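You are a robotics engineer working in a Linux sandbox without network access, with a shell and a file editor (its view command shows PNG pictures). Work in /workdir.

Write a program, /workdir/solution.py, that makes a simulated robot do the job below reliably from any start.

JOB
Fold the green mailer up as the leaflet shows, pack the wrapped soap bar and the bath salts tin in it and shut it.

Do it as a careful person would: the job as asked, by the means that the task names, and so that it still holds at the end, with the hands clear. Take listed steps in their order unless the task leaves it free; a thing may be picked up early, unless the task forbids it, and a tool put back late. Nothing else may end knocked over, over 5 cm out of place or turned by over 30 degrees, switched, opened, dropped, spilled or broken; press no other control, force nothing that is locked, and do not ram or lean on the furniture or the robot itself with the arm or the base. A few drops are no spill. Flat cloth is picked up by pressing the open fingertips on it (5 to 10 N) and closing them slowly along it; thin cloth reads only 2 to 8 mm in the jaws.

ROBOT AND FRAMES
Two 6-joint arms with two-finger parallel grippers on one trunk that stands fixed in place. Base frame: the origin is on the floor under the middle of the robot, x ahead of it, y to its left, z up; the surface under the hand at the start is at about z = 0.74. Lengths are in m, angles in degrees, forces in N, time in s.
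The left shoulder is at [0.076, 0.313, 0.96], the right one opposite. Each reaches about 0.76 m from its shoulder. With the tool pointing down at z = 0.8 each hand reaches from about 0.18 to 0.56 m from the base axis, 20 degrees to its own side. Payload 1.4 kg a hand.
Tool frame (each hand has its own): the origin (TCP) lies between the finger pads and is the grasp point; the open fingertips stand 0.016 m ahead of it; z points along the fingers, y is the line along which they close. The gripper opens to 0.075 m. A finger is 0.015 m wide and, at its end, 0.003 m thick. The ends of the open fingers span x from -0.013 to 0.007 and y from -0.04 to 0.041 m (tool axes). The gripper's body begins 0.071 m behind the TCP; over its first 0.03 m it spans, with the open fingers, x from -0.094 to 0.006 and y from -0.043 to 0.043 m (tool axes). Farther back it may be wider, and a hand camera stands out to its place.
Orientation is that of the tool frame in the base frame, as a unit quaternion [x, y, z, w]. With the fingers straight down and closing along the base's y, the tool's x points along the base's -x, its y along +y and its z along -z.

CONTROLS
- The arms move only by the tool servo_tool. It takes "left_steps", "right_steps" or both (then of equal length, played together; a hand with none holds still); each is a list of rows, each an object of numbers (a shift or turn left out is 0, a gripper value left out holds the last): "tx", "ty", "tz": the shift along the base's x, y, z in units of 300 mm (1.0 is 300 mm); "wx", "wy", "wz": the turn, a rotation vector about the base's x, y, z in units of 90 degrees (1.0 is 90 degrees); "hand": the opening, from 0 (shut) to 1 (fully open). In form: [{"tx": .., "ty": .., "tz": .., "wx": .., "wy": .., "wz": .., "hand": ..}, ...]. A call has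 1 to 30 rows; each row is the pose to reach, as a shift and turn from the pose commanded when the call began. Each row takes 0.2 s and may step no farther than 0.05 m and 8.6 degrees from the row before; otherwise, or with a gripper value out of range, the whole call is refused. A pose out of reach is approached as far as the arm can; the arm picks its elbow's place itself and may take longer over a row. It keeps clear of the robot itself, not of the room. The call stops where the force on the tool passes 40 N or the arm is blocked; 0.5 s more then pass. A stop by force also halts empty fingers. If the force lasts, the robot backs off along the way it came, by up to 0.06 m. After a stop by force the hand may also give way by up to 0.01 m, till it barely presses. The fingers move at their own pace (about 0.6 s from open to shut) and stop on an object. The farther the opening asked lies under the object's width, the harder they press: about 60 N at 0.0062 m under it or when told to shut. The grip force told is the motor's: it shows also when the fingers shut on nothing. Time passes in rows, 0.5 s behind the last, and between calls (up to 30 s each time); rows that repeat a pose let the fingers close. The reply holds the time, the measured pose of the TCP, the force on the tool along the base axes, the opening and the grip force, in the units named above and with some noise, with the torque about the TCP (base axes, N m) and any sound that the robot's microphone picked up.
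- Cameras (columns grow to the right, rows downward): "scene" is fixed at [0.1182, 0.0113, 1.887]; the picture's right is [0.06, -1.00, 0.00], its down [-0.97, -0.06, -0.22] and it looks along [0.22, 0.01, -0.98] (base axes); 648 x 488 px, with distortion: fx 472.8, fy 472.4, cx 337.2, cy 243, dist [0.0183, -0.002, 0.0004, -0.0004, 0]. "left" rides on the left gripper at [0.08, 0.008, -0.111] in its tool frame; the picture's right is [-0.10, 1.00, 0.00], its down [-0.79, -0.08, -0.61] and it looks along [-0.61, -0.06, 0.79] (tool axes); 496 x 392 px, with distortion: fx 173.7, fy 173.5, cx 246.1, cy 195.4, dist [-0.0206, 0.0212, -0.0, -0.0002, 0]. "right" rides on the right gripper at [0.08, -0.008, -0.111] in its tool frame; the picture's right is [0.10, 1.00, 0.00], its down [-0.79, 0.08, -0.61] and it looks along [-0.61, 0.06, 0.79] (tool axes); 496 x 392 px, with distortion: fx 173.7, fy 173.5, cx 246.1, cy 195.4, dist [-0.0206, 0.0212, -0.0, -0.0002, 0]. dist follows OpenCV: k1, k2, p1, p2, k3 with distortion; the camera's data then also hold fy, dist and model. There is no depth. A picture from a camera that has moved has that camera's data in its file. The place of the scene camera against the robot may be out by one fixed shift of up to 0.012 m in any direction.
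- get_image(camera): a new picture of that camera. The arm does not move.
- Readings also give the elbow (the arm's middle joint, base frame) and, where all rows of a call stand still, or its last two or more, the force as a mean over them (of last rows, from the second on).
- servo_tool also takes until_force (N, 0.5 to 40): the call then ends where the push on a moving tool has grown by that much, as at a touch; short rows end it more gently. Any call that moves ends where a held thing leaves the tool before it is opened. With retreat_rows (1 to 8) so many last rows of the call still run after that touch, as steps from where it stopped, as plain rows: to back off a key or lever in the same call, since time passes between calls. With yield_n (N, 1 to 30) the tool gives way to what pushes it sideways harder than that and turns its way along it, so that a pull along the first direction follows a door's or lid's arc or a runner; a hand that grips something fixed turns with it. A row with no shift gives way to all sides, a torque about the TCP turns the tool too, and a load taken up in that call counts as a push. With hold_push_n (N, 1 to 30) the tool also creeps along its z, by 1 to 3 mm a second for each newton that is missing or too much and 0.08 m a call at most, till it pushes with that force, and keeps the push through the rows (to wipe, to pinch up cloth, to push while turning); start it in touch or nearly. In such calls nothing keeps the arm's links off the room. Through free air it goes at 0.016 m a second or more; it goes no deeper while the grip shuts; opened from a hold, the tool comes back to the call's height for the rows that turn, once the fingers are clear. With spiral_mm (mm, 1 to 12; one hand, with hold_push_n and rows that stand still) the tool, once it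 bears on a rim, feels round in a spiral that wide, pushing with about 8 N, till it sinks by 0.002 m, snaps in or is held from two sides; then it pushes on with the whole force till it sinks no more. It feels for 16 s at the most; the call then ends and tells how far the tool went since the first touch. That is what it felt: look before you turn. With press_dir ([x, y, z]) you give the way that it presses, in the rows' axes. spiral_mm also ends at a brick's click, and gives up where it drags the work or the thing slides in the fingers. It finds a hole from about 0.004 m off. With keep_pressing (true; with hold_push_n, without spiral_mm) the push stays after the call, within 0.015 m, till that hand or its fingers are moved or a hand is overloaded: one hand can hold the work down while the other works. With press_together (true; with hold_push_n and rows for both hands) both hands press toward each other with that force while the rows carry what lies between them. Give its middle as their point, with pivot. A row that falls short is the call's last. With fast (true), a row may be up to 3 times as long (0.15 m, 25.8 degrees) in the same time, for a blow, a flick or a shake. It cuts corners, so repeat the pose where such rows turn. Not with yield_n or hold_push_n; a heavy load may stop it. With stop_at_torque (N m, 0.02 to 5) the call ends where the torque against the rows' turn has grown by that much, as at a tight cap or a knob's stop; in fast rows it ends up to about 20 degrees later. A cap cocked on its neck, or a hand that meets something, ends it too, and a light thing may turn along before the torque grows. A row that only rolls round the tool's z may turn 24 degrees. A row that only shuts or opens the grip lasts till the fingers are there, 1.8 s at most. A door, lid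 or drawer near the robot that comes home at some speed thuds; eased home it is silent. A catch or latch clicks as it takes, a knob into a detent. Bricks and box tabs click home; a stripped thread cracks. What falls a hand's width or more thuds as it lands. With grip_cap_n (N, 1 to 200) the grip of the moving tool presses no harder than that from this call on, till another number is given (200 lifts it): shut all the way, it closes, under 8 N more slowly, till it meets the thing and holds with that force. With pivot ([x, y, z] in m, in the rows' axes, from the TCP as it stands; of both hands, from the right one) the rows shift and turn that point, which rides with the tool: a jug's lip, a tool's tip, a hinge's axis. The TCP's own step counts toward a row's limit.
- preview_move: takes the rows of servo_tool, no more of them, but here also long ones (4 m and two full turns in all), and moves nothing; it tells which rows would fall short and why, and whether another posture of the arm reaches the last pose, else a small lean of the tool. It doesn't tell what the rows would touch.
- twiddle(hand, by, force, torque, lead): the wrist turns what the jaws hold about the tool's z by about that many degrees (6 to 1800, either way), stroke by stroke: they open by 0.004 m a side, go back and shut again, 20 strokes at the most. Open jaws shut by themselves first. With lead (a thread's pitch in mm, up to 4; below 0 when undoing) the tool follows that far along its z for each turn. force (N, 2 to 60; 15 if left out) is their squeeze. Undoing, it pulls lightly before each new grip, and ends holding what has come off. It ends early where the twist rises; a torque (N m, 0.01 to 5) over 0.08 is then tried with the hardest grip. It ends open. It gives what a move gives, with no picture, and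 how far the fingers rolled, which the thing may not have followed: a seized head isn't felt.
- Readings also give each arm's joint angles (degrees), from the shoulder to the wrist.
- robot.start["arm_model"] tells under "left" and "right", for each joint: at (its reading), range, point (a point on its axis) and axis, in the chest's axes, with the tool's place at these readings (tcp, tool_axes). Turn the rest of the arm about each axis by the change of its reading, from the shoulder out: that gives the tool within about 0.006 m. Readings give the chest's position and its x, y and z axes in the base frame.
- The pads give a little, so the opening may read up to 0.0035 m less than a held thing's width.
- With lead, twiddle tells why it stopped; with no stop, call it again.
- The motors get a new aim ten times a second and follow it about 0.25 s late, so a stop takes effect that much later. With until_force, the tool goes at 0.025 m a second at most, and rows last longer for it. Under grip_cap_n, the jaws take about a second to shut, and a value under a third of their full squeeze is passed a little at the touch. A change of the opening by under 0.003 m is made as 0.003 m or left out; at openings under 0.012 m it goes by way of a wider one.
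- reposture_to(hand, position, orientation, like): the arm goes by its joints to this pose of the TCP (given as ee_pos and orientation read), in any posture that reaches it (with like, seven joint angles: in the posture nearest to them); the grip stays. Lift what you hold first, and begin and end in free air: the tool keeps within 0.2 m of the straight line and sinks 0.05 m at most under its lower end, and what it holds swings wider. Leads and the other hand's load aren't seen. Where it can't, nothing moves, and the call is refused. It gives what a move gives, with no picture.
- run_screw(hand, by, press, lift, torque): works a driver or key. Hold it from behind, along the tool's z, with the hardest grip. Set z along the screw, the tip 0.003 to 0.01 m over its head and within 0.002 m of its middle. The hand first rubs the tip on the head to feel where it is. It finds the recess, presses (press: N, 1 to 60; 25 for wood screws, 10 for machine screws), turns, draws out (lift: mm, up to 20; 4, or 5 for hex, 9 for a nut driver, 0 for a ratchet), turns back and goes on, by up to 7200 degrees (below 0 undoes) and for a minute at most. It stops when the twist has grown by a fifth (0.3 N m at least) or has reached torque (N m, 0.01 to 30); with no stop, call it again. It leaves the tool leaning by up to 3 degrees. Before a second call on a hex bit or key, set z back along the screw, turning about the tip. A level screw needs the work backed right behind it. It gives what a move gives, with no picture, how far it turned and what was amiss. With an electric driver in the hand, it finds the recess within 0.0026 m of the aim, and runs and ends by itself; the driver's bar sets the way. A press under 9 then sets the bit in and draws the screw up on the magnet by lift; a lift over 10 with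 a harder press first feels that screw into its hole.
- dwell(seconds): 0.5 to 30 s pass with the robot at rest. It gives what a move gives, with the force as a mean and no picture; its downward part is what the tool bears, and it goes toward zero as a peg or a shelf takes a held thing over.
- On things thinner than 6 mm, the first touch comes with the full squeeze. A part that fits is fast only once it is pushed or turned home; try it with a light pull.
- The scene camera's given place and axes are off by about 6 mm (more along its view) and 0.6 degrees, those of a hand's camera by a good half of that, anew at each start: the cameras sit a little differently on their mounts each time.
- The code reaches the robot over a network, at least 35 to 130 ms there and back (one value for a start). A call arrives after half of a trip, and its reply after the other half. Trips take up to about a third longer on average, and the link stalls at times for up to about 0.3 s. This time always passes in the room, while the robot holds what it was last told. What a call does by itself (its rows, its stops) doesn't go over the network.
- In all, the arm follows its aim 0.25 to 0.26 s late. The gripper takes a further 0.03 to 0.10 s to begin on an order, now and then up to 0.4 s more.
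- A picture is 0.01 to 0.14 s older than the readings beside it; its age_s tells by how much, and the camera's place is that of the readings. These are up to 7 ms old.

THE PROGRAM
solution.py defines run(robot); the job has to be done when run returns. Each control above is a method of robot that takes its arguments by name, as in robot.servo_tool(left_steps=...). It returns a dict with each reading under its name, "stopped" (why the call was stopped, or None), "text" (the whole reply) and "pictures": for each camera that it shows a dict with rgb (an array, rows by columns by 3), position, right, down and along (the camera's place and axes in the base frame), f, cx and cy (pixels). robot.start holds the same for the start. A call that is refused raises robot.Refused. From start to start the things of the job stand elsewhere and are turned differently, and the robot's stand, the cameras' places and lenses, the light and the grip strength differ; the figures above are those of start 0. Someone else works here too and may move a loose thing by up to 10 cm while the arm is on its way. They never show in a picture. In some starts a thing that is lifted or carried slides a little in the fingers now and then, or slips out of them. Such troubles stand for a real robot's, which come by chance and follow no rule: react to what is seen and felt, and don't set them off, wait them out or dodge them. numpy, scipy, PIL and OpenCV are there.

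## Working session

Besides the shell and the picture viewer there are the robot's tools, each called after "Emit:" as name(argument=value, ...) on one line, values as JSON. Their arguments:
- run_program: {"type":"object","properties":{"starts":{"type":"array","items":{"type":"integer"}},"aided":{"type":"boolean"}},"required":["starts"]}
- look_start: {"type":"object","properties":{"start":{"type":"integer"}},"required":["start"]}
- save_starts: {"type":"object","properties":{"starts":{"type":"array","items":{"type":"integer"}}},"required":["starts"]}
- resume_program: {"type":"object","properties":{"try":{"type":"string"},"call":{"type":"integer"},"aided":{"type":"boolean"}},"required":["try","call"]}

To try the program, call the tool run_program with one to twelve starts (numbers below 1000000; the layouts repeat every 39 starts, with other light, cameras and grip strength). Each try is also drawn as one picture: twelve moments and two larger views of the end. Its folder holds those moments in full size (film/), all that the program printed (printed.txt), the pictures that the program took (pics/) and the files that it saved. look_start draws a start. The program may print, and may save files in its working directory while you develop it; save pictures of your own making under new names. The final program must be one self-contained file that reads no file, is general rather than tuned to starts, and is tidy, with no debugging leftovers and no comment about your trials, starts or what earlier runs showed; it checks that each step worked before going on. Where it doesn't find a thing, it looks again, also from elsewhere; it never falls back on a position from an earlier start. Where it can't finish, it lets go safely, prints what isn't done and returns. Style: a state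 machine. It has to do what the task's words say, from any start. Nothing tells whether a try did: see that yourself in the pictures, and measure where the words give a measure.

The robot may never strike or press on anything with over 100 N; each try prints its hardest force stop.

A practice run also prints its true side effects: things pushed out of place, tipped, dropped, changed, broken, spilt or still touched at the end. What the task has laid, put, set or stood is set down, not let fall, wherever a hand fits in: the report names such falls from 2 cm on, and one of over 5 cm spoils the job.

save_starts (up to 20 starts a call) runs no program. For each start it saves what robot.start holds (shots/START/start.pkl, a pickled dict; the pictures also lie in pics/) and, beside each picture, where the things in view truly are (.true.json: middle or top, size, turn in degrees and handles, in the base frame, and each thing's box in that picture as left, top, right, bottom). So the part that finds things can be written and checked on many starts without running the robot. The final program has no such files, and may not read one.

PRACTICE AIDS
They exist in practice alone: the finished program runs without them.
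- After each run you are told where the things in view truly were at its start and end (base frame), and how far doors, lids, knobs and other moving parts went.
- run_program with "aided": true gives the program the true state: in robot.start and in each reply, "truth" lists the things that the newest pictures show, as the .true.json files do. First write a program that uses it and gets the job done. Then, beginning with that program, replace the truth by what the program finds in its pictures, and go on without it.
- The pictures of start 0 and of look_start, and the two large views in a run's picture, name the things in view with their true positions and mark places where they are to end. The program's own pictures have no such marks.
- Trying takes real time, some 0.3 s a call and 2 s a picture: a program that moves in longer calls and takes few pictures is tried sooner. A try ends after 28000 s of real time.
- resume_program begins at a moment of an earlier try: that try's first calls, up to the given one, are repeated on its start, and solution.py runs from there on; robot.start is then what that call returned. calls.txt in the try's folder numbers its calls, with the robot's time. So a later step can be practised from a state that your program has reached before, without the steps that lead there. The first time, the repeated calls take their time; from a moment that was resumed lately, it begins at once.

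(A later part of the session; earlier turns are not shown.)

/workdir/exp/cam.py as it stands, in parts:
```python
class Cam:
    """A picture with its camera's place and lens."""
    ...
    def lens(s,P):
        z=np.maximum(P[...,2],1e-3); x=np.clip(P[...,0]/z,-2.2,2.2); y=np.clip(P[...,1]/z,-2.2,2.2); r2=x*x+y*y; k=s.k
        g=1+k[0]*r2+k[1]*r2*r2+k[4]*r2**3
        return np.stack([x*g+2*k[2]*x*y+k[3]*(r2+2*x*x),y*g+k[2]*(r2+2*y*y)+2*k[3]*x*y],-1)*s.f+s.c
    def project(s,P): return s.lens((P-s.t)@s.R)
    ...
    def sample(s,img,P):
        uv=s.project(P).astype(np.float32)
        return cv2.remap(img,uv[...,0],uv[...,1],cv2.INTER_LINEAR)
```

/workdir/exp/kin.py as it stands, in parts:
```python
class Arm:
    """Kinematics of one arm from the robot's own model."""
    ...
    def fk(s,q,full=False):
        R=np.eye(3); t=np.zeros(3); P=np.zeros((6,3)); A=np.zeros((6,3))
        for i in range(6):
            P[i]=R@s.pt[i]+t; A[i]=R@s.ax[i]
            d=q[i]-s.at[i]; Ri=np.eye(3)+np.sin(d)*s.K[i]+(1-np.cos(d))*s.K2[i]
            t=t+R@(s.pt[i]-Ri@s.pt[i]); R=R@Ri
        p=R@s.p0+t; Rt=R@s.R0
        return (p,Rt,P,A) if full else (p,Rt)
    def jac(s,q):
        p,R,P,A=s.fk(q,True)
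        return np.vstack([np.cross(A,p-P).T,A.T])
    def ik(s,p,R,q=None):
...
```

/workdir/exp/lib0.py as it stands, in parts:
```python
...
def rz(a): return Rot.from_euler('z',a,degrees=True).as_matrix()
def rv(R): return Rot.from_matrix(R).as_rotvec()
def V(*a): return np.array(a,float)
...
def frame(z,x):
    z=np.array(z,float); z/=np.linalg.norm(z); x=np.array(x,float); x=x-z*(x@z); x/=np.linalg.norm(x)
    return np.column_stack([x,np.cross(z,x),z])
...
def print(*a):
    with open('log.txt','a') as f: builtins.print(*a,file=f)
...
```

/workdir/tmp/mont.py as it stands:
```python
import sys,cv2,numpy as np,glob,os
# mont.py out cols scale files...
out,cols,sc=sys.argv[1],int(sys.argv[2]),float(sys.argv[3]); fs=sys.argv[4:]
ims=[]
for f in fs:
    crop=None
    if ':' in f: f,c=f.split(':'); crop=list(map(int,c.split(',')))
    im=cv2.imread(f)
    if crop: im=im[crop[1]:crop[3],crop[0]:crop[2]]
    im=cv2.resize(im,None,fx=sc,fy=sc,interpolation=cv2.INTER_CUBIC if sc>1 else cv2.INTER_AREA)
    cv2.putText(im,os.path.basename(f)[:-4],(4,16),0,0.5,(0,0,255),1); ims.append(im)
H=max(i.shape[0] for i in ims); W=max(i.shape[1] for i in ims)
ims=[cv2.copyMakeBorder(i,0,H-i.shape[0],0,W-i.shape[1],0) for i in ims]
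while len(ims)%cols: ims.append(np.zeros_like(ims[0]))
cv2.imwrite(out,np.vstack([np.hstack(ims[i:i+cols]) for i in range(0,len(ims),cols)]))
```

View /workdir/tmp/m.png

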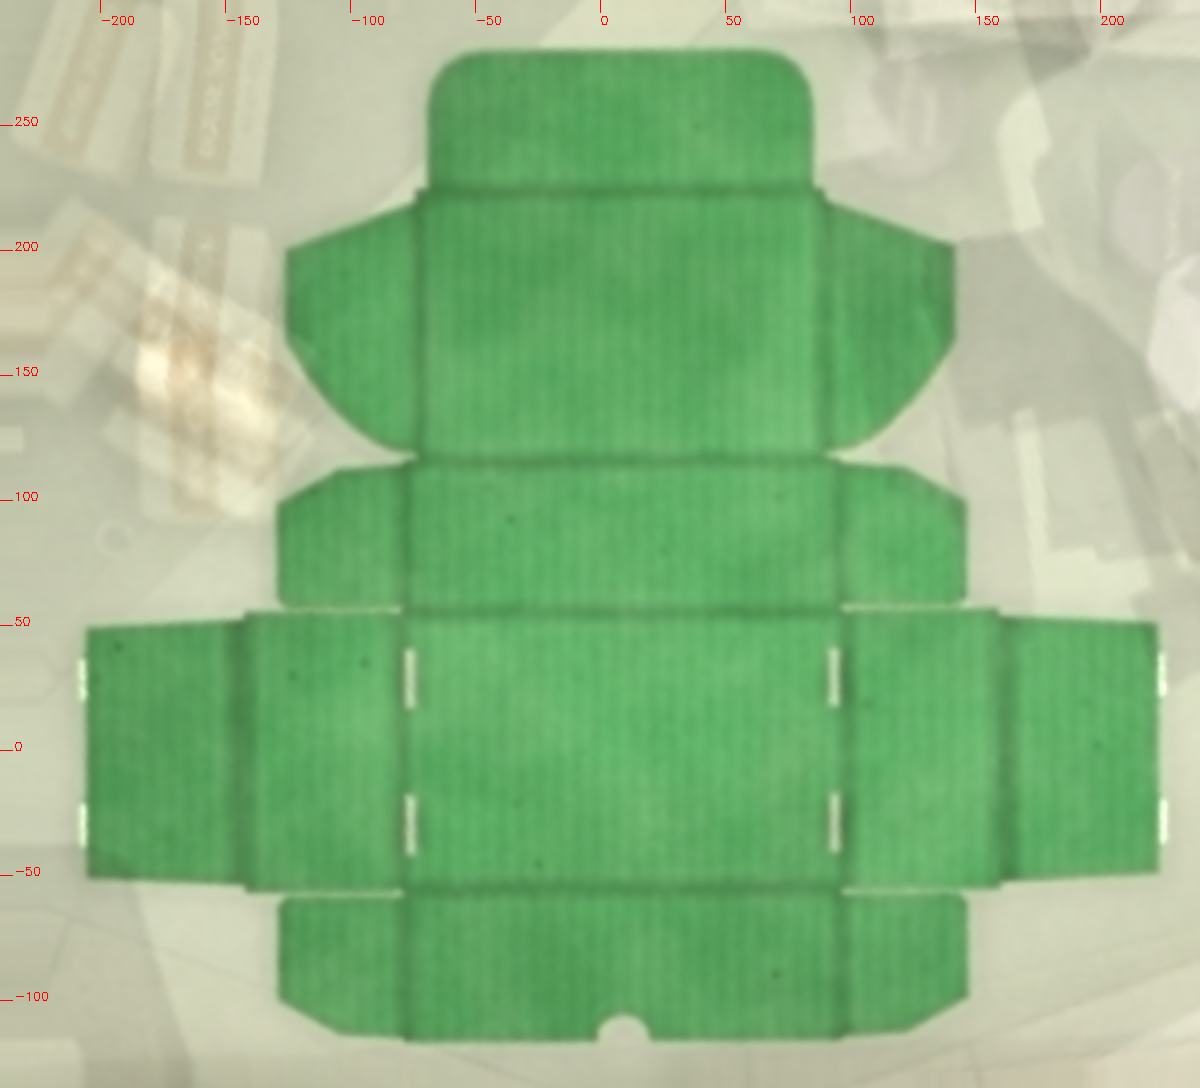

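```bash
cd /workdir; cat > exp/model.py <<'E'
# The blank, flat, in mm: x to the right, y toward the lid.  name: (parent, point on the crease, its axis, outline)
def _panels():
    ear=[(88.4,58.5),(137,58.5),(139.5,61),(139.5,101),(115,114.5),(88.4,116.5)]
    P={'base':(None,None,None,[(-90.8,-56),(90.8,-56),(90.8,56),(-90.8,56)]),
       'front':('base',(0,-56),(-1,0),[(-88.4,-56),(-88.4,-117.6),(-10.5,-117.6),(-7.4,-110.2),(0,-107.1),(7.4,-110.2),(10.5,-117.6),(88.4,-117.6),(88.4,-56)]),
       'back':('base',(0,56),(1,0),[(-88.4,56),(88.4,56),(88.4,118),(-88.4,118)]),
       'lid':('back',(0,118),(1,0),[(-82.6,118),(82.6,118),(82.6,227.3),(-82.6,227.3)]),
       'tuck':('lid',(0,227.3),(1,0),[(-77.7,227.3),(77.7,227.3),(77.7,263),(76,271.5),(71.2,279),(64,283.8),(55.5,285.5),(-55.5,285.5),(-64,283.8),(-71.2,279),(-76,271.5),(-77.7,263)])}
    for n,s in (('R',1),('L',-1)):
        side={'outer':('base',90.8,[(90.8,-56),(152.8,-56),(152.8,56),(90.8,56)]),
              'top':('outer'+n,152.8,[(152.8,-53.6),(157.6,-53.6),(157.6,53.6),(152.8,53.6)]),
              'inner':('top'+n,157.6,[(157.6,-53.6),(217,-50.5),(217,50.5),(157.6,53.6)]),
              'earF':('front',88.4,[(x,-y) for x,y in ear[::-1]]),
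              'earB':('back',88.4,ear),
              'wing':('lid',82.6,[(82.6,122),(95,124),(110,134),(124,150),(135.5,167),(135.5,204),(82.6,223.5)])}
        for k,(par,x,pts) in side.items():
            P[k+n]=(par,(s*x,0),(0,-s),[(s*a,b) for a,b in pts[::s]])
    return P
PANELS=_panels()
NAMES=list(PANELS)
POLY={n:np.column_stack([np.array(v[3],float)/1000,np.zeros(len(v[3]))]) for n,v in PANELS.items()}
def turn(axis,deg):
    a=np.radians(deg); x,y,z=axis; K=np.array([[0,-z,y],[z,0,-x],[-y,x,0]])
    return np.eye(3)+np.sin(a)*K+(1-np.cos(a))*K@K
def placed(R,t,ang):
    """Each panel's (R, t) from flat coordinates to the base frame."""
    out={}
    for n,(par,pt,ax,_) in PANELS.items():
        if par is None: out[n]=(R,t); continue
        Rp,tp=out[par]; a=ang.get(n,0.0)
        if a==0: out[n]=(Rp,tp); continue
        Rl=turn((*ax,0),a); p=V(*pt,0)/1000
        out[n]=(Rp@Rl,tp+Rp@(p-Rl@p))
    return out
def _rim(step=0.005):
    pts=[];nor=[];own=[]
    for i,n in enumerate(NAMES):
        Q=POLY[n]
        for a,b in zip(Q,np.roll(Q,-1,0)):
            L=np.linalg.norm(b-a); k=max(1,int(L/step)); d=(b-a)/L
            for u in (np.arange(k)+0.5)/k:
                pts.append(a+(b-a)*u); nor.append(d); own.append(i)
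    return np.array(pts),np.array(nor),np.array(own)
RIM,RIM_DIR,RIM_OWN=_rim()
def rim_points(T,sel=slice(None)):
    Rs=np.array([T[n][0] for n in NAMES])[RIM_OWN[sel]]; ts=np.array([T[n][1] for n in NAMES])[RIM_OWN[sel]]
    return np.einsum('nij,nj->ni',Rs,RIM[sel])+ts, np.einsum('nij,nj->ni',Rs,RIM_DIR[sel])
def dense(Q,step=0.015):
    return np.vstack([a+(b-a)*np.arange(k)[:,None]/k for a,b in zip(Q,np.roll(Q,-1,0)) for k in [max(1,int(np.linalg.norm(b-a)/step))]])
DENSE={n:dense(POLY[n]) for n in NAMES}
def silhouette(cam,T,names=NAMES):
    m=np.zeros((cam.h,cam.w),np.uint8)
    for n in names:
        P=(DENSE[n]@T[n][0].T+T[n][1]-cam.t)@cam.R
        P=P[P[:,2]>0.01]
        if len(P)>2: cv2.fillPoly(m,[np.round(cam.lens(P)*16).astype(np.int32)],1,shift=4)
    return m
def greenness(rgb):
    f=cv2.GaussianBlur(rgb.astype(np.float32),(0,0),0.7)
    return (f[...,1]-(f[...,0]+f[...,2])/2)/(f.sum(-1)+30)
def at(img,uv):
    uv=uv.astype(np.float32); return cv2.remap(img,uv[...,0],uv[...,1],cv2.INTER_LINEAR,borderMode=cv2.BORDER_REPLICATE)
E
cat > tmp/cal.py <<'E'
exec(open('exp/lib0.py').read().split('import builtins')[0]); exec(open('exp/kin.py').read()); exec(open('exp/cam.py').read()); exec(open('exp/model.py').read())
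from scipy.optimize import least_squares
import copy
def matches(cam,T,reach):
    P,D=rim_points(T); uv=cam.project(P); tg=cam.project(P+D*1e-3)-uv; tg/=np.linalg.norm(tg,axis=1)[:,None]+1e-9
    n=np.column_stack([tg[:,1],-tg[:,0]]); sil=silhouette(cam,T).astype(np.float32)
    a=at(sil,(uv+3*n)[None])[0]; b=at(sil,(uv-3*n)[None])[0]
    n[a>b]*=-1
    ok=(np.abs(a-b)>0.9)&(uv>4).all(1)&(uv<V(cam.w,cam.h)-5).all(1)
    s=np.arange(-reach-4,reach+4.01,0.5); L=uv[:,None]+n[:,None]*s[None,:,None]
    G=at(cam.g,L); C=at(cam.rgb.astype(np.float32),L)
    k=6; step=(G[:,:-2*k]-G[:,2*k:]); 
    fine=G[:,k-2:-k-2]-G[:,k+2:-k+2]
    good=(G[:,:-2*k]>0.10)&(G[:,2*k:]<0.07)&(C[:,2*k:,1]>0.8*C[:,:-2*k,1])
    sc=np.where(good,fine,0)*np.exp(-0.5*(s[k:-k]/reach)**2); j=sc.argmax(1); i=np.arange(len(j)); ok&=sc[i,j]>0.02
    win=C[i[:,None],j[:,None]+np.arange(2*k+1)]; d=win[:,0]-win[:,-1]
    al=np.clip(np.einsum('nkc,nc->nk',win-win[:,-1:],d)/((d*d).sum(1)[:,None]+1e-6),-0.2,1.2)
    off=s[j]+(al.sum(1)-0.5)*0.5
    return np.where(ok)[0],(uv+n*off[:,None])[ok],n[ok]
def moved(cam,x):
    c=copy.copy(cam); c.t=cam.t+x[:3]; c.R=Rot.from_rotvec(x[3:]).as_matrix()@cam.R; return c
def fitcam(pic,T):
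    cam=Cam(pic); cam.g=greenness(cam.rgb); x=np.zeros(6)
    for reach in (24,16,10,5,3,3):
        idx,uv,n=matches(moved(cam,x),T,reach); P=rim_points(T,idx)[0]
        f=lambda x: np.r_[((moved(cam,x).project(P)-uv)*n).sum(1),x/V(.02,.02,.02,.1,.1,.1)]
        r=least_squares(f,x,loss='cauchy',f_scale=reach/5,x_scale=0.01); x=r.x
    return moved(cam,x),x,idx,r.fun[:-6],uv
if __name__=='__main__':
  out={}; ims=[]
  for run in ('006_start8','006_start20'):
    st,log,pics,TT=pickle.load(open(f'runs/{run}/log.pkl','rb')); m=TT['green mailer']
    ax=np.mean([np.arctan2(t['axis'][1],t['axis'][0]) for k,t in TT.items() if k in('back wall','lid')] or [np.radians(m['yaw'])])
    T=placed(rz(m['yaw']),V(*m['centre']),{})
    res=[]
    for h,pic,rec in pics:
        c,x,idx,r,uv=fitcam(pic,T); res.append((h,c,x,idx,r,rec))
        print(run[4:],h,len(idx),'rms %.2f'%np.median(np.abs(r)),np.round(x[:3]*1000,1),np.round(np.degrees(x[3:]),1)) if len(res)%4==0 else 0
        if len(res)%15==1:
            im=cv2.resize(c.rgb[...,::-1],None,fx=1.5,fy=1.5)
            for p in c.project(rim_points(T)[0]): cv2.circle(im,tuple(np.round((p+.5)*1.5-.5).astype(int)),1,(0,0,255),-1)
            for p in uv: cv2.circle(im,tuple(np.round((p+.5)*1.5-.5).astype(int)),1,(0,255,255),-1)
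            ims.append(im[:420])
    out[run]=(st,T,res)
  pickle.dump(out,open('tmp/cal.pkl','wb'))
  cv2.imwrite('tmp/m.png',np.vstack([np.hstack(ims[:2]),np.hstack(ims[2:4])]))
E
python3 tmp/cal.py
```

```text
start8 left 241 rms 0.24 [ 0.  -2.4 -1.5] [ 0.4 -0.9  0.5]
start8 left 142 rms 0.14 [-2.9  1.2 -0.5] [ 0.3 -0.9  1.1]
start8 left 205 rms 0.32 [-3.  -1.4 -1. ] [-0.1 -1.4  0.9]
start8 left 152 rms 0.16 [-4.3 -0.4 -0.7] [-0.1 -0.5  0.5]
start8 left 170 rms 0.24 [ 1.2 -0.8 -2.2] [ 0.7 -0.8  0.8]
start8 right 222 rms 0.21 [ 1.2 -2.4  6.2] [-2.2  2.   2.8]
start8 right 205 rms 0.19 [ 1.4 -7.2  3.9] [-3.   1.5  2.6]
start8 right 189 rms 0.29 [ 1.9 -7.5  3. ] [-2.6  1.5  2.5]
start8 right 133 rms 0.17 [ 4.5 -5.   6.5] [-1.   0.6  2.8]
start8 right 168 rms 0.20 [ 1.9 -6.2  4.4] [-2.7  0.7  2.2]
start8 right 136 rms 0.21 [ 8.  -7.9  3.2] [-0.7  1.   2.2]
start20 left 238 rms 0.27 [0.9 1.8 1.6] [-0.4  0.  -0.1]
start20 left 232 rms 0.32 [-0.1  1.1  0.7] [-0.3  0.3 -0.1]
start20 left 238 rms 0.26 [2.6 2.  0.4] [-0.3 -0.1  0.1]
start20 left 221 rms 0.20 [-1.5 -1.5  0.2] [-0.  -0.   0.6]
start20 left 218 rms 0.29 [ 3.1  2.5 -0.2] [-0.  -0.1  0.2]
start20 right 214 rms 0.22 [-0.6 -4.8  8.8] [-2.3  2.3 -1.4]
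start20 right 236 rms 0.19 [-0.6  2.   7.4] [-1.8  1.7 -1.2]
start20 right 211 rms 0.22 [ 1.1 -0.   6. ] [-2.4  1.1 -1.1]
start20 right 173 rms 0.24 [-0.6 -7.9  3.6] [-2.8  2.  -1.2]
start20 right 213 rms 0.29 [ 0.7 -4.5  7.1] [-2.7  1.5 -1.1]
start20 right 183 rms 0.25 [2.5 1.9 5.3] [-2.2  1.6 -0.8]
```

View /workdir/tmp/m.png

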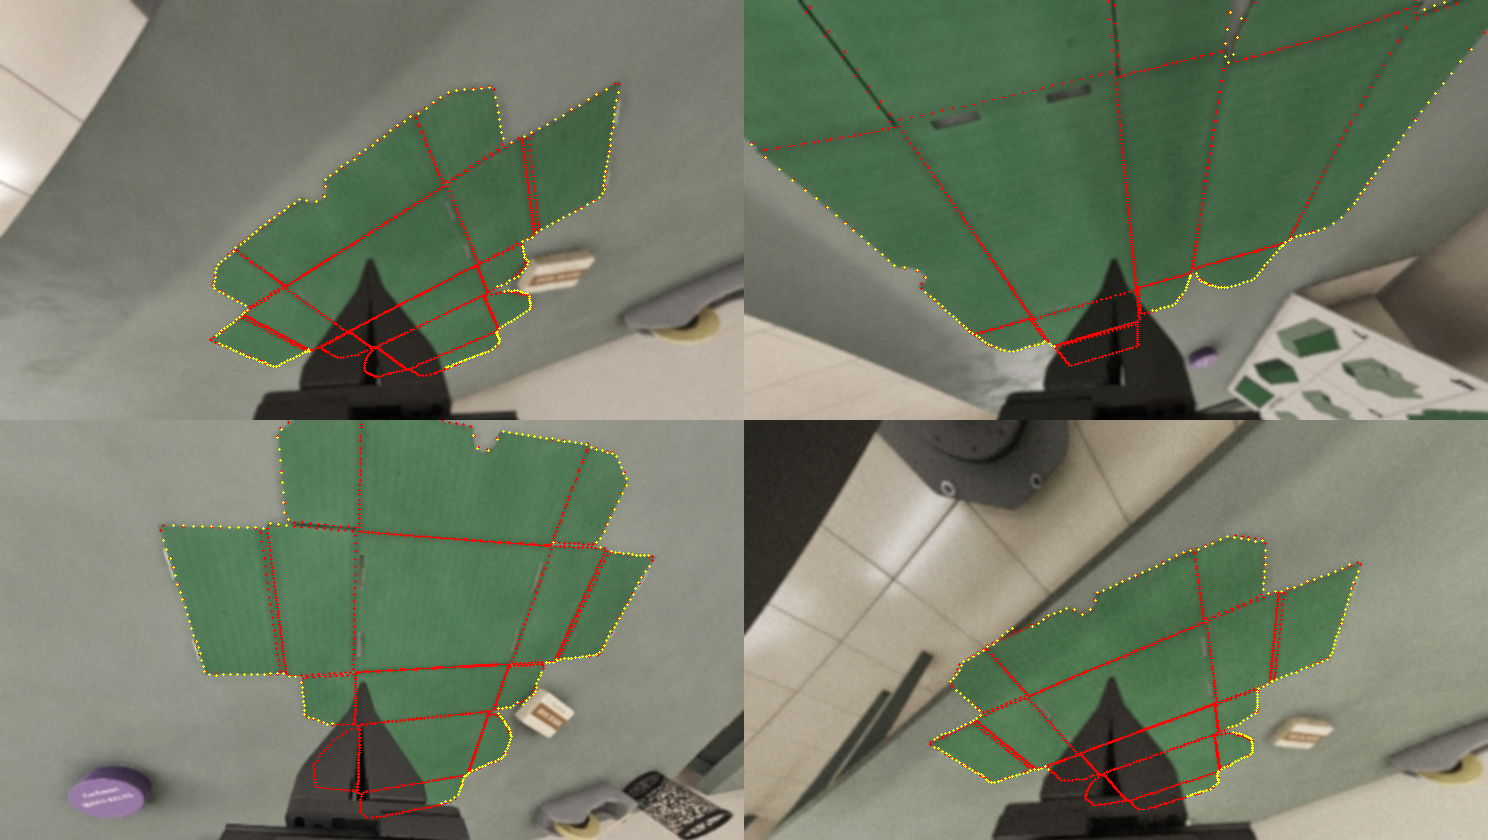

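```bash
cd /workdir; cat > tmp/cal2.py <<'E'
exec(open('tmp/cal.py').read().split("if __name__")[0])
out=pickle.load(open('tmp/cal.pkl','rb'))
def skew(a): return np.array([[0,-a[2],a[1]],[a[2],0,-a[0]],[-a[1],a[0],0]])
for run,(st,T,res) in out.items():
  for feats in (['off','mount'],['off','mount','back'],['off','mount','flex'],['off','mount','back','flex'],['off','mount','back','flex','sin']):
    rows=[];ys=[];Ws=[];tipJ=[]
    for h,c,x,idx,r,rec in res:
        if h=='scene' or len(idx)<100: continue
        A=Arm(st['arm_model'][h],np.array(st['chest position'])); rd=rec[1]
        q=np.radians(np.array(rd[h+'_joint angles'])[Arm.USED]); qc=A.ik(*rec[0][h],q)[0]
        p,R,P,Ax=A.fk(q,True); J=np.vstack([np.cross(Ax,c.t-P).T,Ax.T])
        com=[(0.5*(P[1]+P[2]),1.5),(0.5*(P[2]+P[3]),1.0),(P[4],0.7),(p+R@V(-0.045,0,-0.1),0.6)]
        tau=np.array([sum(Ax[j]@np.cross(cm-P[j],V(0,0,-9.8*m)) for k,(cm,m) in enumerate(com) if k>=[0,0,1,2,3,3][j]) for j in range(6)])
        F={'off':J,'mount':np.block([[R,np.zeros((3,3))],[np.zeros((3,3)),R]]),'back':J*np.sign(qc-q)*0.3,'flex':J*tau/V(1,6,4,1,1,1),'sin':np.hstack([J*np.sin(q),J*np.cos(q)])}
        B=np.hstack([F[f] for f in feats]); Z=np.zeros_like(B)
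        bl=np.zeros((6,3)); bl[0,0]=bl[1,1]=1; bl[:3,2]=np.cross(V(0,0,1),c.t-T['base'][1]); bl[5,2]=1
        M=np.hstack([B,Z,bl*0.3] if h=='left' else [Z,B,bl*0.3])
        # express at the tip
        S=np.eye(6); S[:3,3:]=-skew(p-c.t); S[3:]*=0.1
        rows.append(S@M); ys.append(S@x)
    M=np.vstack(rows); y=np.concatenate(ys); lam=0.0007/0.015
    w=np.linalg.solve(M.T@M+lam**2*np.eye(M.shape[1]),M.T@y); e=(y-M@w).reshape(-1,6)
    print(run,feats,'raw',np.sqrt((y.reshape(-1,6)**2).mean(0))*1000,'res mm/0.57deg',np.round(e.std(0)*1000,2))
    if feats==['off','mount','back','flex']:
        n=(len(w)-3)//2
        for k in range(2):
            W=w[k*n:(k+1)*n].reshape(-1,6); print('   off',np.degrees(W[0]).round(2),'mount',(W[1,:3]*1000).round(1),np.degrees(W[1,3:]).round(2),'back',np.degrees(W[2]*0.3).round(2),'flex',np.degrees(W[3]).round(2))
E
python3 tmp/cal2.py
```

```text
006_start8 ['off', 'mount'] raw [3.7194 5.4954 2.3422 2.9068 2.2846 3.3269] res mm/0.57deg [1.19 1.06 0.9  0.46 0.4  0.43]
006_start8 ['off', 'mount', 'back'] raw [3.7194 5.4954 2.3422 2.9068 2.2846 3.3269] res mm/0.57deg [0.91 0.79 0.85 0.38 0.3  0.29]
006_start8 ['off', 'mount', 'flex'] raw [3.7194 5.4954 2.3422 2.9068 2.2846 3.3269] res mm/0.57deg [0.97 1.04 0.88 0.36 0.29 0.42]
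006_start8 ['off', 'mount', 'back', 'flex'] raw [3.7194 5.4954 2.3422 2.9068 2.2846 3.3269] res mm/0.57deg [0.75 0.74 0.83 0.33 0.27 0.28]
   off [ 0.91 -0.54 -0.2  -0.96  0.68  0.37] mount [-1.7 -2.8  0.4] [-0.38 -0.44 -0.5 ] back [-0.14 -0.04  0.01 -0.03 -0.15 -0.13] flex [ 0.    0.12  1.02  0.19  1.04 -0.01]
   off [-0.55  0.41 -1.27  1.73  0.53 -1.29] mount [ 4.2  1.8 -5.3] [ 0.11 -0.11 -1.48] back [-0.15 -0.02 -0.01 -0.05 -0.06 -0.08] flex [ 0.    0.12  1.18  0.49  0.75 -0.01]
006_start8 ['off', 'mount', 'back', 'flex', 'sin'] raw [3.7194 5.4954 2.3422 2.9068 2.2846 3.3269] res mm/0.57deg [0.6  0.62 0.81 0.35 0.31 0.3 ]
006_start20 ['off', 'mount'] raw [2.7056 7.4702 2.5472 3.0615 2.2551 1.4725] res mm/0.57deg [1.2  1.15 1.13 0.5  0.53 0.46]
006_start20 ['off', 'mount', 'back'] raw [2.7056 7.4702 2.5472 3.0615 2.2551 1.4725] res mm/0.57deg [0.83 0.85 1.08 0.42 0.36 0.34]
006_start20 ['off', 'mount', 'flex'] raw [2.7056 7.4702 2.5472 3.0615 2.2551 1.4725] res mm/0.57deg [1.06 1.12 1.11 0.43 0.41 0.45]
006_start20 ['off', 'mount', 'back', 'flex'] raw [2.7056 7.4702 2.5472 3.0615 2.2551 1.4725] res mm/0.57deg [0.71 0.79 1.08 0.39 0.35 0.34]
   off [ 1.11 -1.16  0.35 -0.75 -0.08  0.3 ] mount [-2.8 -0.4 -1.4] [-0.13  0.1  -0.29] back [-0.16 -0.04  0.02 -0.04 -0.33 -0.12] flex [ 0.    0.37  0.73  0.38  0.58 -0.02]
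   off [-0.89  0.44  0.13  1.84  0.38  0.61] mount [ 5.6  3.6 -4.9] [ 0.31 -0.    0.41] back [-0.17 -0.07 -0.03 -0.1  -0.11 -0.21] flex [ 0.   -0.01  0.37  0.45  0.93 -0.  ]
006_start20 ['off', 'mount', 'back', 'flex', 'sin'] raw [2.7056 7.4702 2.5472 3.0615 2.2551 1.4725] res mm/0.57deg [0.5  0.63 1.06 0.42 0.39 0.35]
```

```bash
cd /workdir; cat > tmp/fr2.py <<'E'
exec(open('exp/lib0.py').read().split('import builtins')[0]); exec(open('exp/kin.py').read())
for run in ('006_start8','006_start20'):
    st,log,pics,T=pickle.load(open(f'runs/{run}/log.pkl','rb'))
    for h in ('left','right'):
        A=Arm(st['arm_model'][h],np.array(st['chest position'])); E=[];TA=[];RR=[];QM=[]
        for cmd,r in log:
            qm=np.radians(np.array(r[h+'_joint angles'])[Arm.USED]); qc=A.ik(*cmd[h],qm)[0]
            E.append(qm-qc); TA.append(A.jac(qm).T@np.r_[r[h+'_ft_force'],r[h+'_torque']]); QM.append(qm)
            p,R,P,Ax=A.fk(qm,True); RR.append([np.linalg.norm((P[4]-P[1])[:2]),np.linalg.norm((P[4]-P[2])[:2])])
        E=np.array(E);TA=np.array(TA);RR=np.array(RR); dq=np.degrees(np.diff(QM,axis=0))
        print(run,h,[ 'K %.1f b %.2f r %.2f'%(*np.polyfit(E[:,j],TA[:,j],1),np.corrcoef(E[:,j],TA[:,j])[0,1]) for j in range(6)])
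        for j in (1,2):
          for sg in (1,-1):
            sel=(dq[:,j]*sg>0.4)&(E[1:,j]*sg<-0.004); print('   j',j,sg,np.polyfit(RR[1:][sel,j-1],np.degrees(E[1:][sel,j]),1).round(2),RR[1:][sel,j-1].min().round(2),RR[1:][sel,j-1].max().round(2),end='')
        print()
E
python3 tmp/fr2.py
```

```text
006_start8 left ['K 34.2 b -0.05 r 0.44', 'K -7.6 b 0.09 r -0.26', 'K 80.7 b -0.06 r 0.86', 'K -21.6 b -0.09 r -0.28', 'K 5.1 b -0.01 r 0.38', 'K 5.1 b -0.00 r 0.63']
   j 1 1 [-2.94  0.23] 0.31 0.52   j 1 -1 [ 3.29 -0.06] 0.3 0.51   j 2 1 [-0.59 -0.58] 0.26 0.32   j 2 -1 [ 5.85 -0.93] 0.26 0.31
006_start8 right ['K 31.7 b -0.02 r 0.56', 'K -11.8 b 0.20 r -0.31', 'K 75.1 b -0.07 r 0.84', 'K -32.5 b -0.04 r -0.43', 'K 4.9 b 0.00 r 0.36', 'K 4.0 b 0.00 r 0.53']
   j 1 1 [-4.13  0.7 ] 0.32 0.52   j 1 -1 [1.79 0.5 ] 0.3 0.5   j 2 1 [-3.5   0.22] 0.27 0.32   j 2 -1 [3.21 0.01] 0.26 0.31
006_start20 left ['K 23.6 b -0.04 r 0.40', 'K -9.3 b 0.09 r -0.30', 'K 91.9 b 0.18 r 0.89', 'K -30.5 b 0.20 r -0.39', 'K 5.7 b 0.02 r 0.54', 'K 4.4 b -0.01 r 0.60']
   j 1 1 [-2.01 -0.13] 0.32 0.5   j 1 -1 [ 4.67 -0.4 ] 0.3 0.46   j 2 1 [ 0.28 -0.78] 0.25 0.32   j 2 -1 [ 4.87 -0.6 ] 0.25 0.31
006_start20 right ['K 35.5 b 0.03 r 0.67', 'K -11.6 b 0.22 r -0.32', 'K 78.7 b -0.02 r 0.86', 'K -37.5 b 0.06 r -0.42', 'K 3.3 b -0.02 r 0.23', 'K 4.3 b 0.01 r 0.56']
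   j 1 1 [-1.63 -0.26] 0.32 0.51   j 1 -1 [ 3.57 -0.11] 0.3 0.48   j 2 1 [-2.2  -0.18] 0.26 0.32   j 2 -1 [ 7.81 -1.38] 0.25 0.31
```

```bash
cd /workdir; cat > tmp/tips.py <<'E'
exec(open('exp/lib0.py').read().split('import builtins')[0]); exec(open('exp/kin.py').read()); exec(open('exp/cam.py').read())
for h in ('left','right'):
    acc=[]; M=[]
    Y,Z=np.meshgrid(np.arange(-70,70,0.25),np.arange(30,-40,-0.25))
    for s in range(39):
        st=pickle.load(open(f'shots/{s}/start.pkl','rb')); c=Cam(st['pictures'][h])
        p=V(*st[h+'_ee_pos']); R=Rot.from_quat(st[h+'_orientation']).as_matrix()
        M.append(np.r_[R.T@(c.t-p)*1000,np.degrees(rv(R.T@c.R)),c.f[0],c.c,c.k[:2]])
        P=np.stack([0*Y+5,Y,Z],-1)/1000@R.T+p
        acc.append(c.sample(c.rgb,P))
    print(h,np.mean(M,0).round(2),np.std(M,0).round(2))
    cv2.imwrite(f'tmp/{h}.png',np.vstack([np.hstack([acc[0],acc[3]]),np.hstack([acc[5],np.mean(acc,0).astype(np.uint8)])])[...,::-1])
E
python3 tmp/tips.py; python3 tmp/mont.py tmp/m.png 1 0.8 tmp/left.png tmp/right.png
```

```text
left [  80.44    7.87 -110.05  -28.45  -31.36   91.75  173.7   246.1   195.4    -0.02    0.02] [0.46 0.46 0.35 0.07 0.08 0.06 0.   0.   0.   0.   0.  ]
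right [  80.5    -7.96 -110.27  -30.58  -27.73   81.11  173.7   246.1   195.4    -0.02    0.02] [1.27 1.22 0.19 0.08 0.08 0.06 0.   0.   0.   0.   0.  ]
```

View /workdir/tmp/m.png

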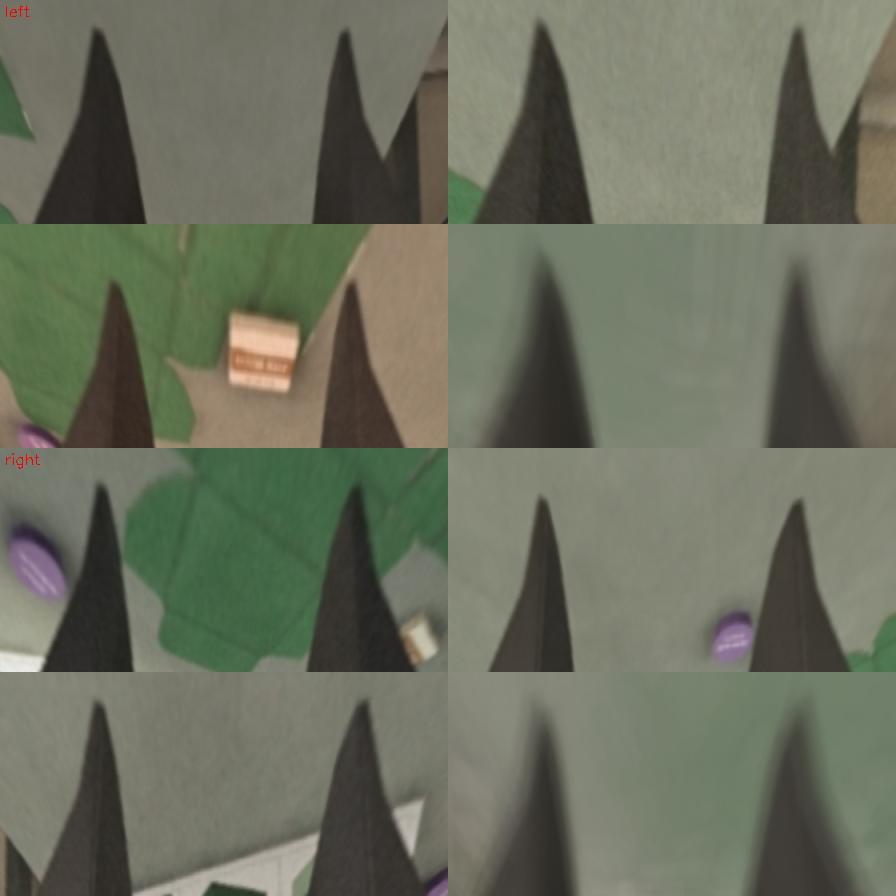

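```bash
mkdir -p /workdir/src; cd /workdir/src; cat > a_geo.py <<'E'
import numpy as np
import cv2
from scipy.optimize import least_squares
from scipy.spatial.transform import Rotation

TABLE = 0.740                 # height of the table top
CARD = 0.002                  # thickness of the board
SIDES = ('left', 'right')
UP = np.array([0.0, 0.0, 1.0])
DOWN = np.diag([-1.0, 1.0, -1.0])      # fingers straight down, camera toward the robot


class Trouble(Exception):
    """A step did not work."""


# ---------------------------------------------------------------- geometry

def vec(*a):
    return np.array(a, float)


def mm(*a):
    return np.array(a, float) / 1000


def unit(v):
    return np.asarray(v, float) / (np.linalg.norm(v) + 1e-12)


def skew(a):
    return np.array([[0, -a[2], a[1]], [a[2], 0, -a[0]], [-a[1], a[0], 0]], float)


def spin(w):
    """Rotation matrix of a rotation vector."""
    return cv2.Rodrigues(np.asarray(w, float))[0]


def rotvec(R):
    return Rotation.from_matrix(R).as_rotvec()


def turn(axis, degrees):
    return spin(unit(axis) * np.radians(degrees))


def rx(degrees):
    return turn((1, 0, 0), degrees)


def ry(degrees):
    return turn((0, 1, 0), degrees)


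def rz(degrees):
    return turn((0, 0, 1), degrees)


def wrap(degrees):
    return (degrees + 180) % 360 - 180


def heading(v):
    return np.degrees(np.arctan2(v[1], v[0]))


def aim(z, x):
    """The tool's axes with the fingers along z and the camera side toward x."""
    z = unit(z)
    x = unit(np.asarray(x, float) - z * np.dot(x, z))
    return np.column_stack([x, np.cross(z, x), z])


class Pose:
    """A rigid transform; pose @ pose chains them, pose(points) maps points."""

    def __init__(self, t=(0, 0, 0), R=None):
        self.t = np.array(t, float)
        self.R = np.eye(3) if R is None else R

    def __matmul__(self, other):
        return Pose(self.R @ other.t + self.t, self.R @ other.R)

    def __call__(self, points):
        return points @ self.R.T + self.t

    def inverse(self):
        return Pose(-self.R.T @ self.t, self.R.T)

    def nudged(self, x):
        """Shifted by x[:3] and turned about its origin by x[3:], in the outer axes."""
        return Pose(self.t + x[:3], spin(x[3:]) @ self.R)

    def minus(self, other):
        return np.r_[self.t - other.t, rotvec(self.R @ other.R.T)]


E
cat > b_cam.py <<'E'
# ---------------------------------------------------------------- pictures

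class View:
    """A picture with its lens and its camera's pose."""

    def __init__(self, picture, name):
        self.name = name
        self.rgb = picture['rgb']
        self.h, self.w = self.rgb.shape[:2]
        axes = np.column_stack([picture['right'], picture['down'], picture['along']])
        self.told = Pose(picture['position'], Rotation.from_matrix(axes).as_matrix())
        self.pose = self.told
        self.f = vec(picture['f'], picture.get('fy', picture['f']))
        self.c = vec(picture['cx'], picture['cy'])
        self.k = np.array(picture.get('dist', np.zeros(5)), float)
        self.colour = self.rgb.astype(np.float32)
        soft = cv2.GaussianBlur(self.colour, (0, 0), 0.7)
        self.soft = soft
        self.green = (soft[..., 1] - (soft[..., 0] + soft[..., 2]) / 2) / (soft.sum(-1) + 30)

    def lens(self, P):
        z = np.maximum(P[..., 2], 1e-3)
        x, y = np.clip(P[..., 0] / z, -2.2, 2.2), np.clip(P[..., 1] / z, -2.2, 2.2)
        r2, k = x * x + y * y, self.k
        g = 1 + r2 * (k[0] + r2 * (k[1] + r2 * k[4]))
        u = x * g + 2 * k[2] * x * y + k[3] * (r2 + 2 * x * x)
        v = y * g + k[2] * (r2 + 2 * y * y) + 2 * k[3] * x * y
        return np.stack([u, v], -1) * self.f + self.c

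    def project(self, points, pose=None):
        pose = pose or self.pose
        return self.lens((points - pose.t) @ pose.R)

    def inside(self, uv, border=0):
        return (uv >= border).all(-1) & (uv <= vec(self.w, self.h) - 1 - border).all(-1)

    def rays(self, uv):
        K = np.array([[self.f[0], 0, self.c[0]], [0, self.f[1], self.c[1]], [0, 0, 1]])
        flat = cv2.undistortPointsIter(np.asarray(uv, float).reshape(-1, 1, 2), K, self.k, None, None,
                                       (cv2.TERM_CRITERIA_COUNT, 20, 0)).reshape(-1, 2)
        return np.column_stack([flat, np.ones(len(flat))]) @ self.pose.R.T

    def on_level(self, uv, z):
        rays = self.rays(uv)
        return self.pose.t + rays * ((z - self.pose.t[2]) / rays[:, 2])[:, None]


def sample(image, uv):
    """The image's values at an array of places of shape (rows, columns, 2)."""
    uv = uv.astype(np.float32)
    return cv2.remap(image, uv[..., 0], uv[..., 1], cv2.INTER_LINEAR, borderMode=cv2.BORDER_REPLICATE)


E
cat > c_arm.py <<'E'
# ---------------------------------------------------------------- the arms

JOINTS = [0, 1, 3, 4, 5, 6]                       # the joints that exist, of the seven that are read
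STIFFNESS = vec(80, 80, 80, 10, 10, 10)           # N m per radian
PLAY = np.radians([0.15, 0.04, 0.0, 0.05, 0.15, 0.13])
TIP = Pose(mm(0, 0, 16))                          # the end of the fingers, from the TCP
OPENING = 0.075


class Arm:
    """One arm's kinematics, and the difference between where it is read to be and where it is."""

    def __init__(self, name, start):
        model, chest = start['arm_model'][name], np.array(start['chest position'])
        self.name = name
        self.side = 1 if name == 'left' else -1
        self.at = np.radians(model['at'])[JOINTS]
        self.range = np.radians(model['range'])[JOINTS]
        self.points = np.array(model['point'])[JOINTS] + chest
        self.axes = np.array([unit(a) for a in np.array(model['axis'])[JOINTS]])
        self.cross = [skew(a) for a in self.axes]
        self.cross2 = [K @ K for K in self.cross]
        self.tcp = Pose(np.array(model['tcp']) + chest,
                        Rotation.from_matrix(np.transpose(model['tool_axes'])).as_matrix())
        self.ordered = self.reading(start)
        self.q = self.solve(self.ordered, self.at)[0]
        self.told_mount = self.ordered.inverse() @ View(start['pictures'][name], name).told
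        self.lag = np.zeros(6)
        self.opening = start[name + '_width']
        self.errors = np.zeros(16)                # joint zeros, camera mount, sag
        self.tip_in_camera = self.told_mount.inverse() @ TIP

    def reading(self, reply):
        return Pose(reply[self.name + '_ee_pos'], Rotation.from_quat(reply[self.name + '_orientation']).as_matrix())

    def chain(self, q):
        """The TCP's pose, and each joint's point and axis."""
        R, t, points, axes = np.eye(3), np.zeros(3), np.zeros((6, 3)), np.zeros((6, 3))
        sin, cos = np.sin(q - self.at), np.cos(q - self.at)
        for i in range(6):
            points[i], axes[i] = R @ self.points[i] + t, R @ self.axes[i]
            R = R @ (np.eye(3) + sin[i] * self.cross[i] + (1 - cos[i]) * self.cross2[i])
            t = points[i] - R @ self.points[i]
        return Pose(t, R) @ self.tcp, points, axes

    def solve(self, goal, q):
        """Joint angles near q that put the TCP at the goal, and by how far they miss it."""
        q = q.copy()
        for _ in range(50):
            pose, points, axes = self.chain(q)
            miss = np.r_[goal.t - pose.t, 0.2 * cv2.Rodrigues(goal.R @ pose.R.T)[0].ravel()]
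            if np.linalg.norm(miss) < 2e-5:
                break
            J = np.vstack([np.cross(axes, pose.t - points).T, 0.2 * axes.T])
            step = np.linalg.solve(J.T @ J + 1e-6 * np.eye(6), J.T @ miss)
            q += step * min(1, 0.3 / np.abs(step).max())
            q = np.clip(q, self.range[:, 0] - 0.5, self.range[:, 1] + 0.5)
            q[2] = max(q[2], 0.0)
        return q, np.linalg.norm(miss)

    def weight(self, q):
        """The share of a full load that gravity puts on each joint."""
        pose, points, axes = self.chain(q)
        centres = np.array([(points[1] + points[2]) / 2, (points[2] + points[3]) / 2, points[4], pose(mm(-45, 0, -100))])
        masses = vec(1.5, 1.0, 0.7, 0.6)
        torque = [axes[j] @ np.cross(masses[k:] @ (centres[k:] - points[j]), -9.8 * UP)
                  for j, k in enumerate((0, 0, 1, 2, 3, 3))]
        return np.array(torque) / vec(1, 6, 4, 1, 1, 1)

    def slack(self, q, errors):
        """True joint angles less those that are read."""
        return errors[:6] + self.weight(q) * np.r_[0, np.radians([0.15, 0.8, 0.4, 0.8]) + errors[12:], 0]

    def mount(self, errors):
        return self.told_mount.nudged(errors[6:12])

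    def camera_pose(self, q, lag, errors=None):
        errors = self.errors if errors is None else errors
        return self.chain(q + self.slack(q, errors) - PLAY * lag)[0] @ self.mount(errors)

    def tip_pose(self, q=None):
        """Where the fingertips truly are."""
        return self.camera_pose(self.q if q is None else q, self.lag) @ self.tip_in_camera

    def angles_for(self, tip, q):
        """The readings at which the fingertips truly stand at this pose, and the room left to the joints' ends."""
        goal = tip @ (self.mount(self.errors) @ self.tip_in_camera).inverse()
        true, miss = self.solve(goal, q + self.errors[:6])
        q = true - self.slack(true, self.errors)
        room = np.degrees(np.minimum(q - self.range[:, 0], self.range[:, 1] - q).min())
        return q, (room if miss < 1e-3 else -90.0)

    def friction(self, q):
        """How far each joint trails its order."""
        load = np.abs(self.weight(q))
        return np.radians(vec(0.30, 0.25 + 0.62 * load[1], 0.72, 0.56, 0.60, 0.56))

    def give(self, q, force):
        """The joint orders beyond the arm's place that make the fingertips push with this force."""
        pose, points, axes = self.chain(q)
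        return np.cross(axes, pose(TIP.t) - points) @ force / STIFFNESS


E
cd ..; python3 - <<'E'
src=''.join(open(f'src/{n}').read() for n in ('a_geo.py','b_cam.py','c_arm.py'))
exec(src)
import pickle
st,log,pics,T=pickle.load(open('runs/006_start8/log.pkl','rb'))
for h in SIDES:
    A=Arm(h,st); rows=[]; prev=None
    for cmd,r in log:
        q=A.solve(A.reading(r),np.radians(r[h+'_joint angles'])[JOINTS])[0]; qc=A.solve(Pose(*cmd[h]),q)[0]
        if prev is not None: rows.append((np.degrees(q-prev),np.degrees(q-qc),A.weight(q)))
        prev=q
    D,E,W=map(np.array,zip(*rows))
    for j in range(6):
        sel=(np.abs(D[:,j])>0.4)&(E[:,j]*np.sign(D[:,j])<0)&((np.abs(E[:,j])>0.35)|(j==0))
        s=-np.sign(D[sel,j]); X=np.column_stack([s,s*np.abs(W[sel,j]),np.ones(sel.sum()),W[sel,j],s*(np.abs(D[sel,j])>5)])
        w=np.linalg.lstsq(X.T@X+1e-3*np.eye(5),X.T@E[sel,j],rcond=None)[0]
        print(h,j,w.round(2),(E[sel,j]-X@w).std().round(2),np.abs(W[sel,j]).min().round(2),np.abs(W[sel,j]).max().round(2))
E
```

```text
left 0 [ 0.28  0.    0.01  0.   -0.15] 0.1 0.0 0.0
left 1 [ 0.24  0.65 -0.05  0.14  0.06] 0.14 0.87 1.92
left 2 [-0.03  0.66  0.    0.02  0.07] 0.16 1.04 1.3
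left 3 [ 0.46  0.32 -0.01  0.16  0.29] 0.24 0.08 0.79
left 4 [0.6  0.73 0.01 0.99 0.14] 0.15 0.0 0.15
left 5 [ 0.66 -0.5   0.05 -0.01  0.33] 0.17 0.0 0.0
right 0 [ 0.37  0.    0.02  0.   -0.12] 0.11 0.0 0.0
right 1 [ 0.33  0.52  0.28 -0.14  0.14] 0.21 0.87 1.91
right 2 [-0.25  0.89  0.3  -0.17  0.2 ] 0.19 1.02 1.3
right 3 [ 0.5   0.22 -0.19  0.49  0.23] 0.27 0.03 0.85
right 4 [0.6  1.14 0.01 1.23 0.13] 0.12 0.0 0.17
right 5 [ 0.63 -0.45 -0.02  1.22  0.24] 0.18 0.0 0.0
```

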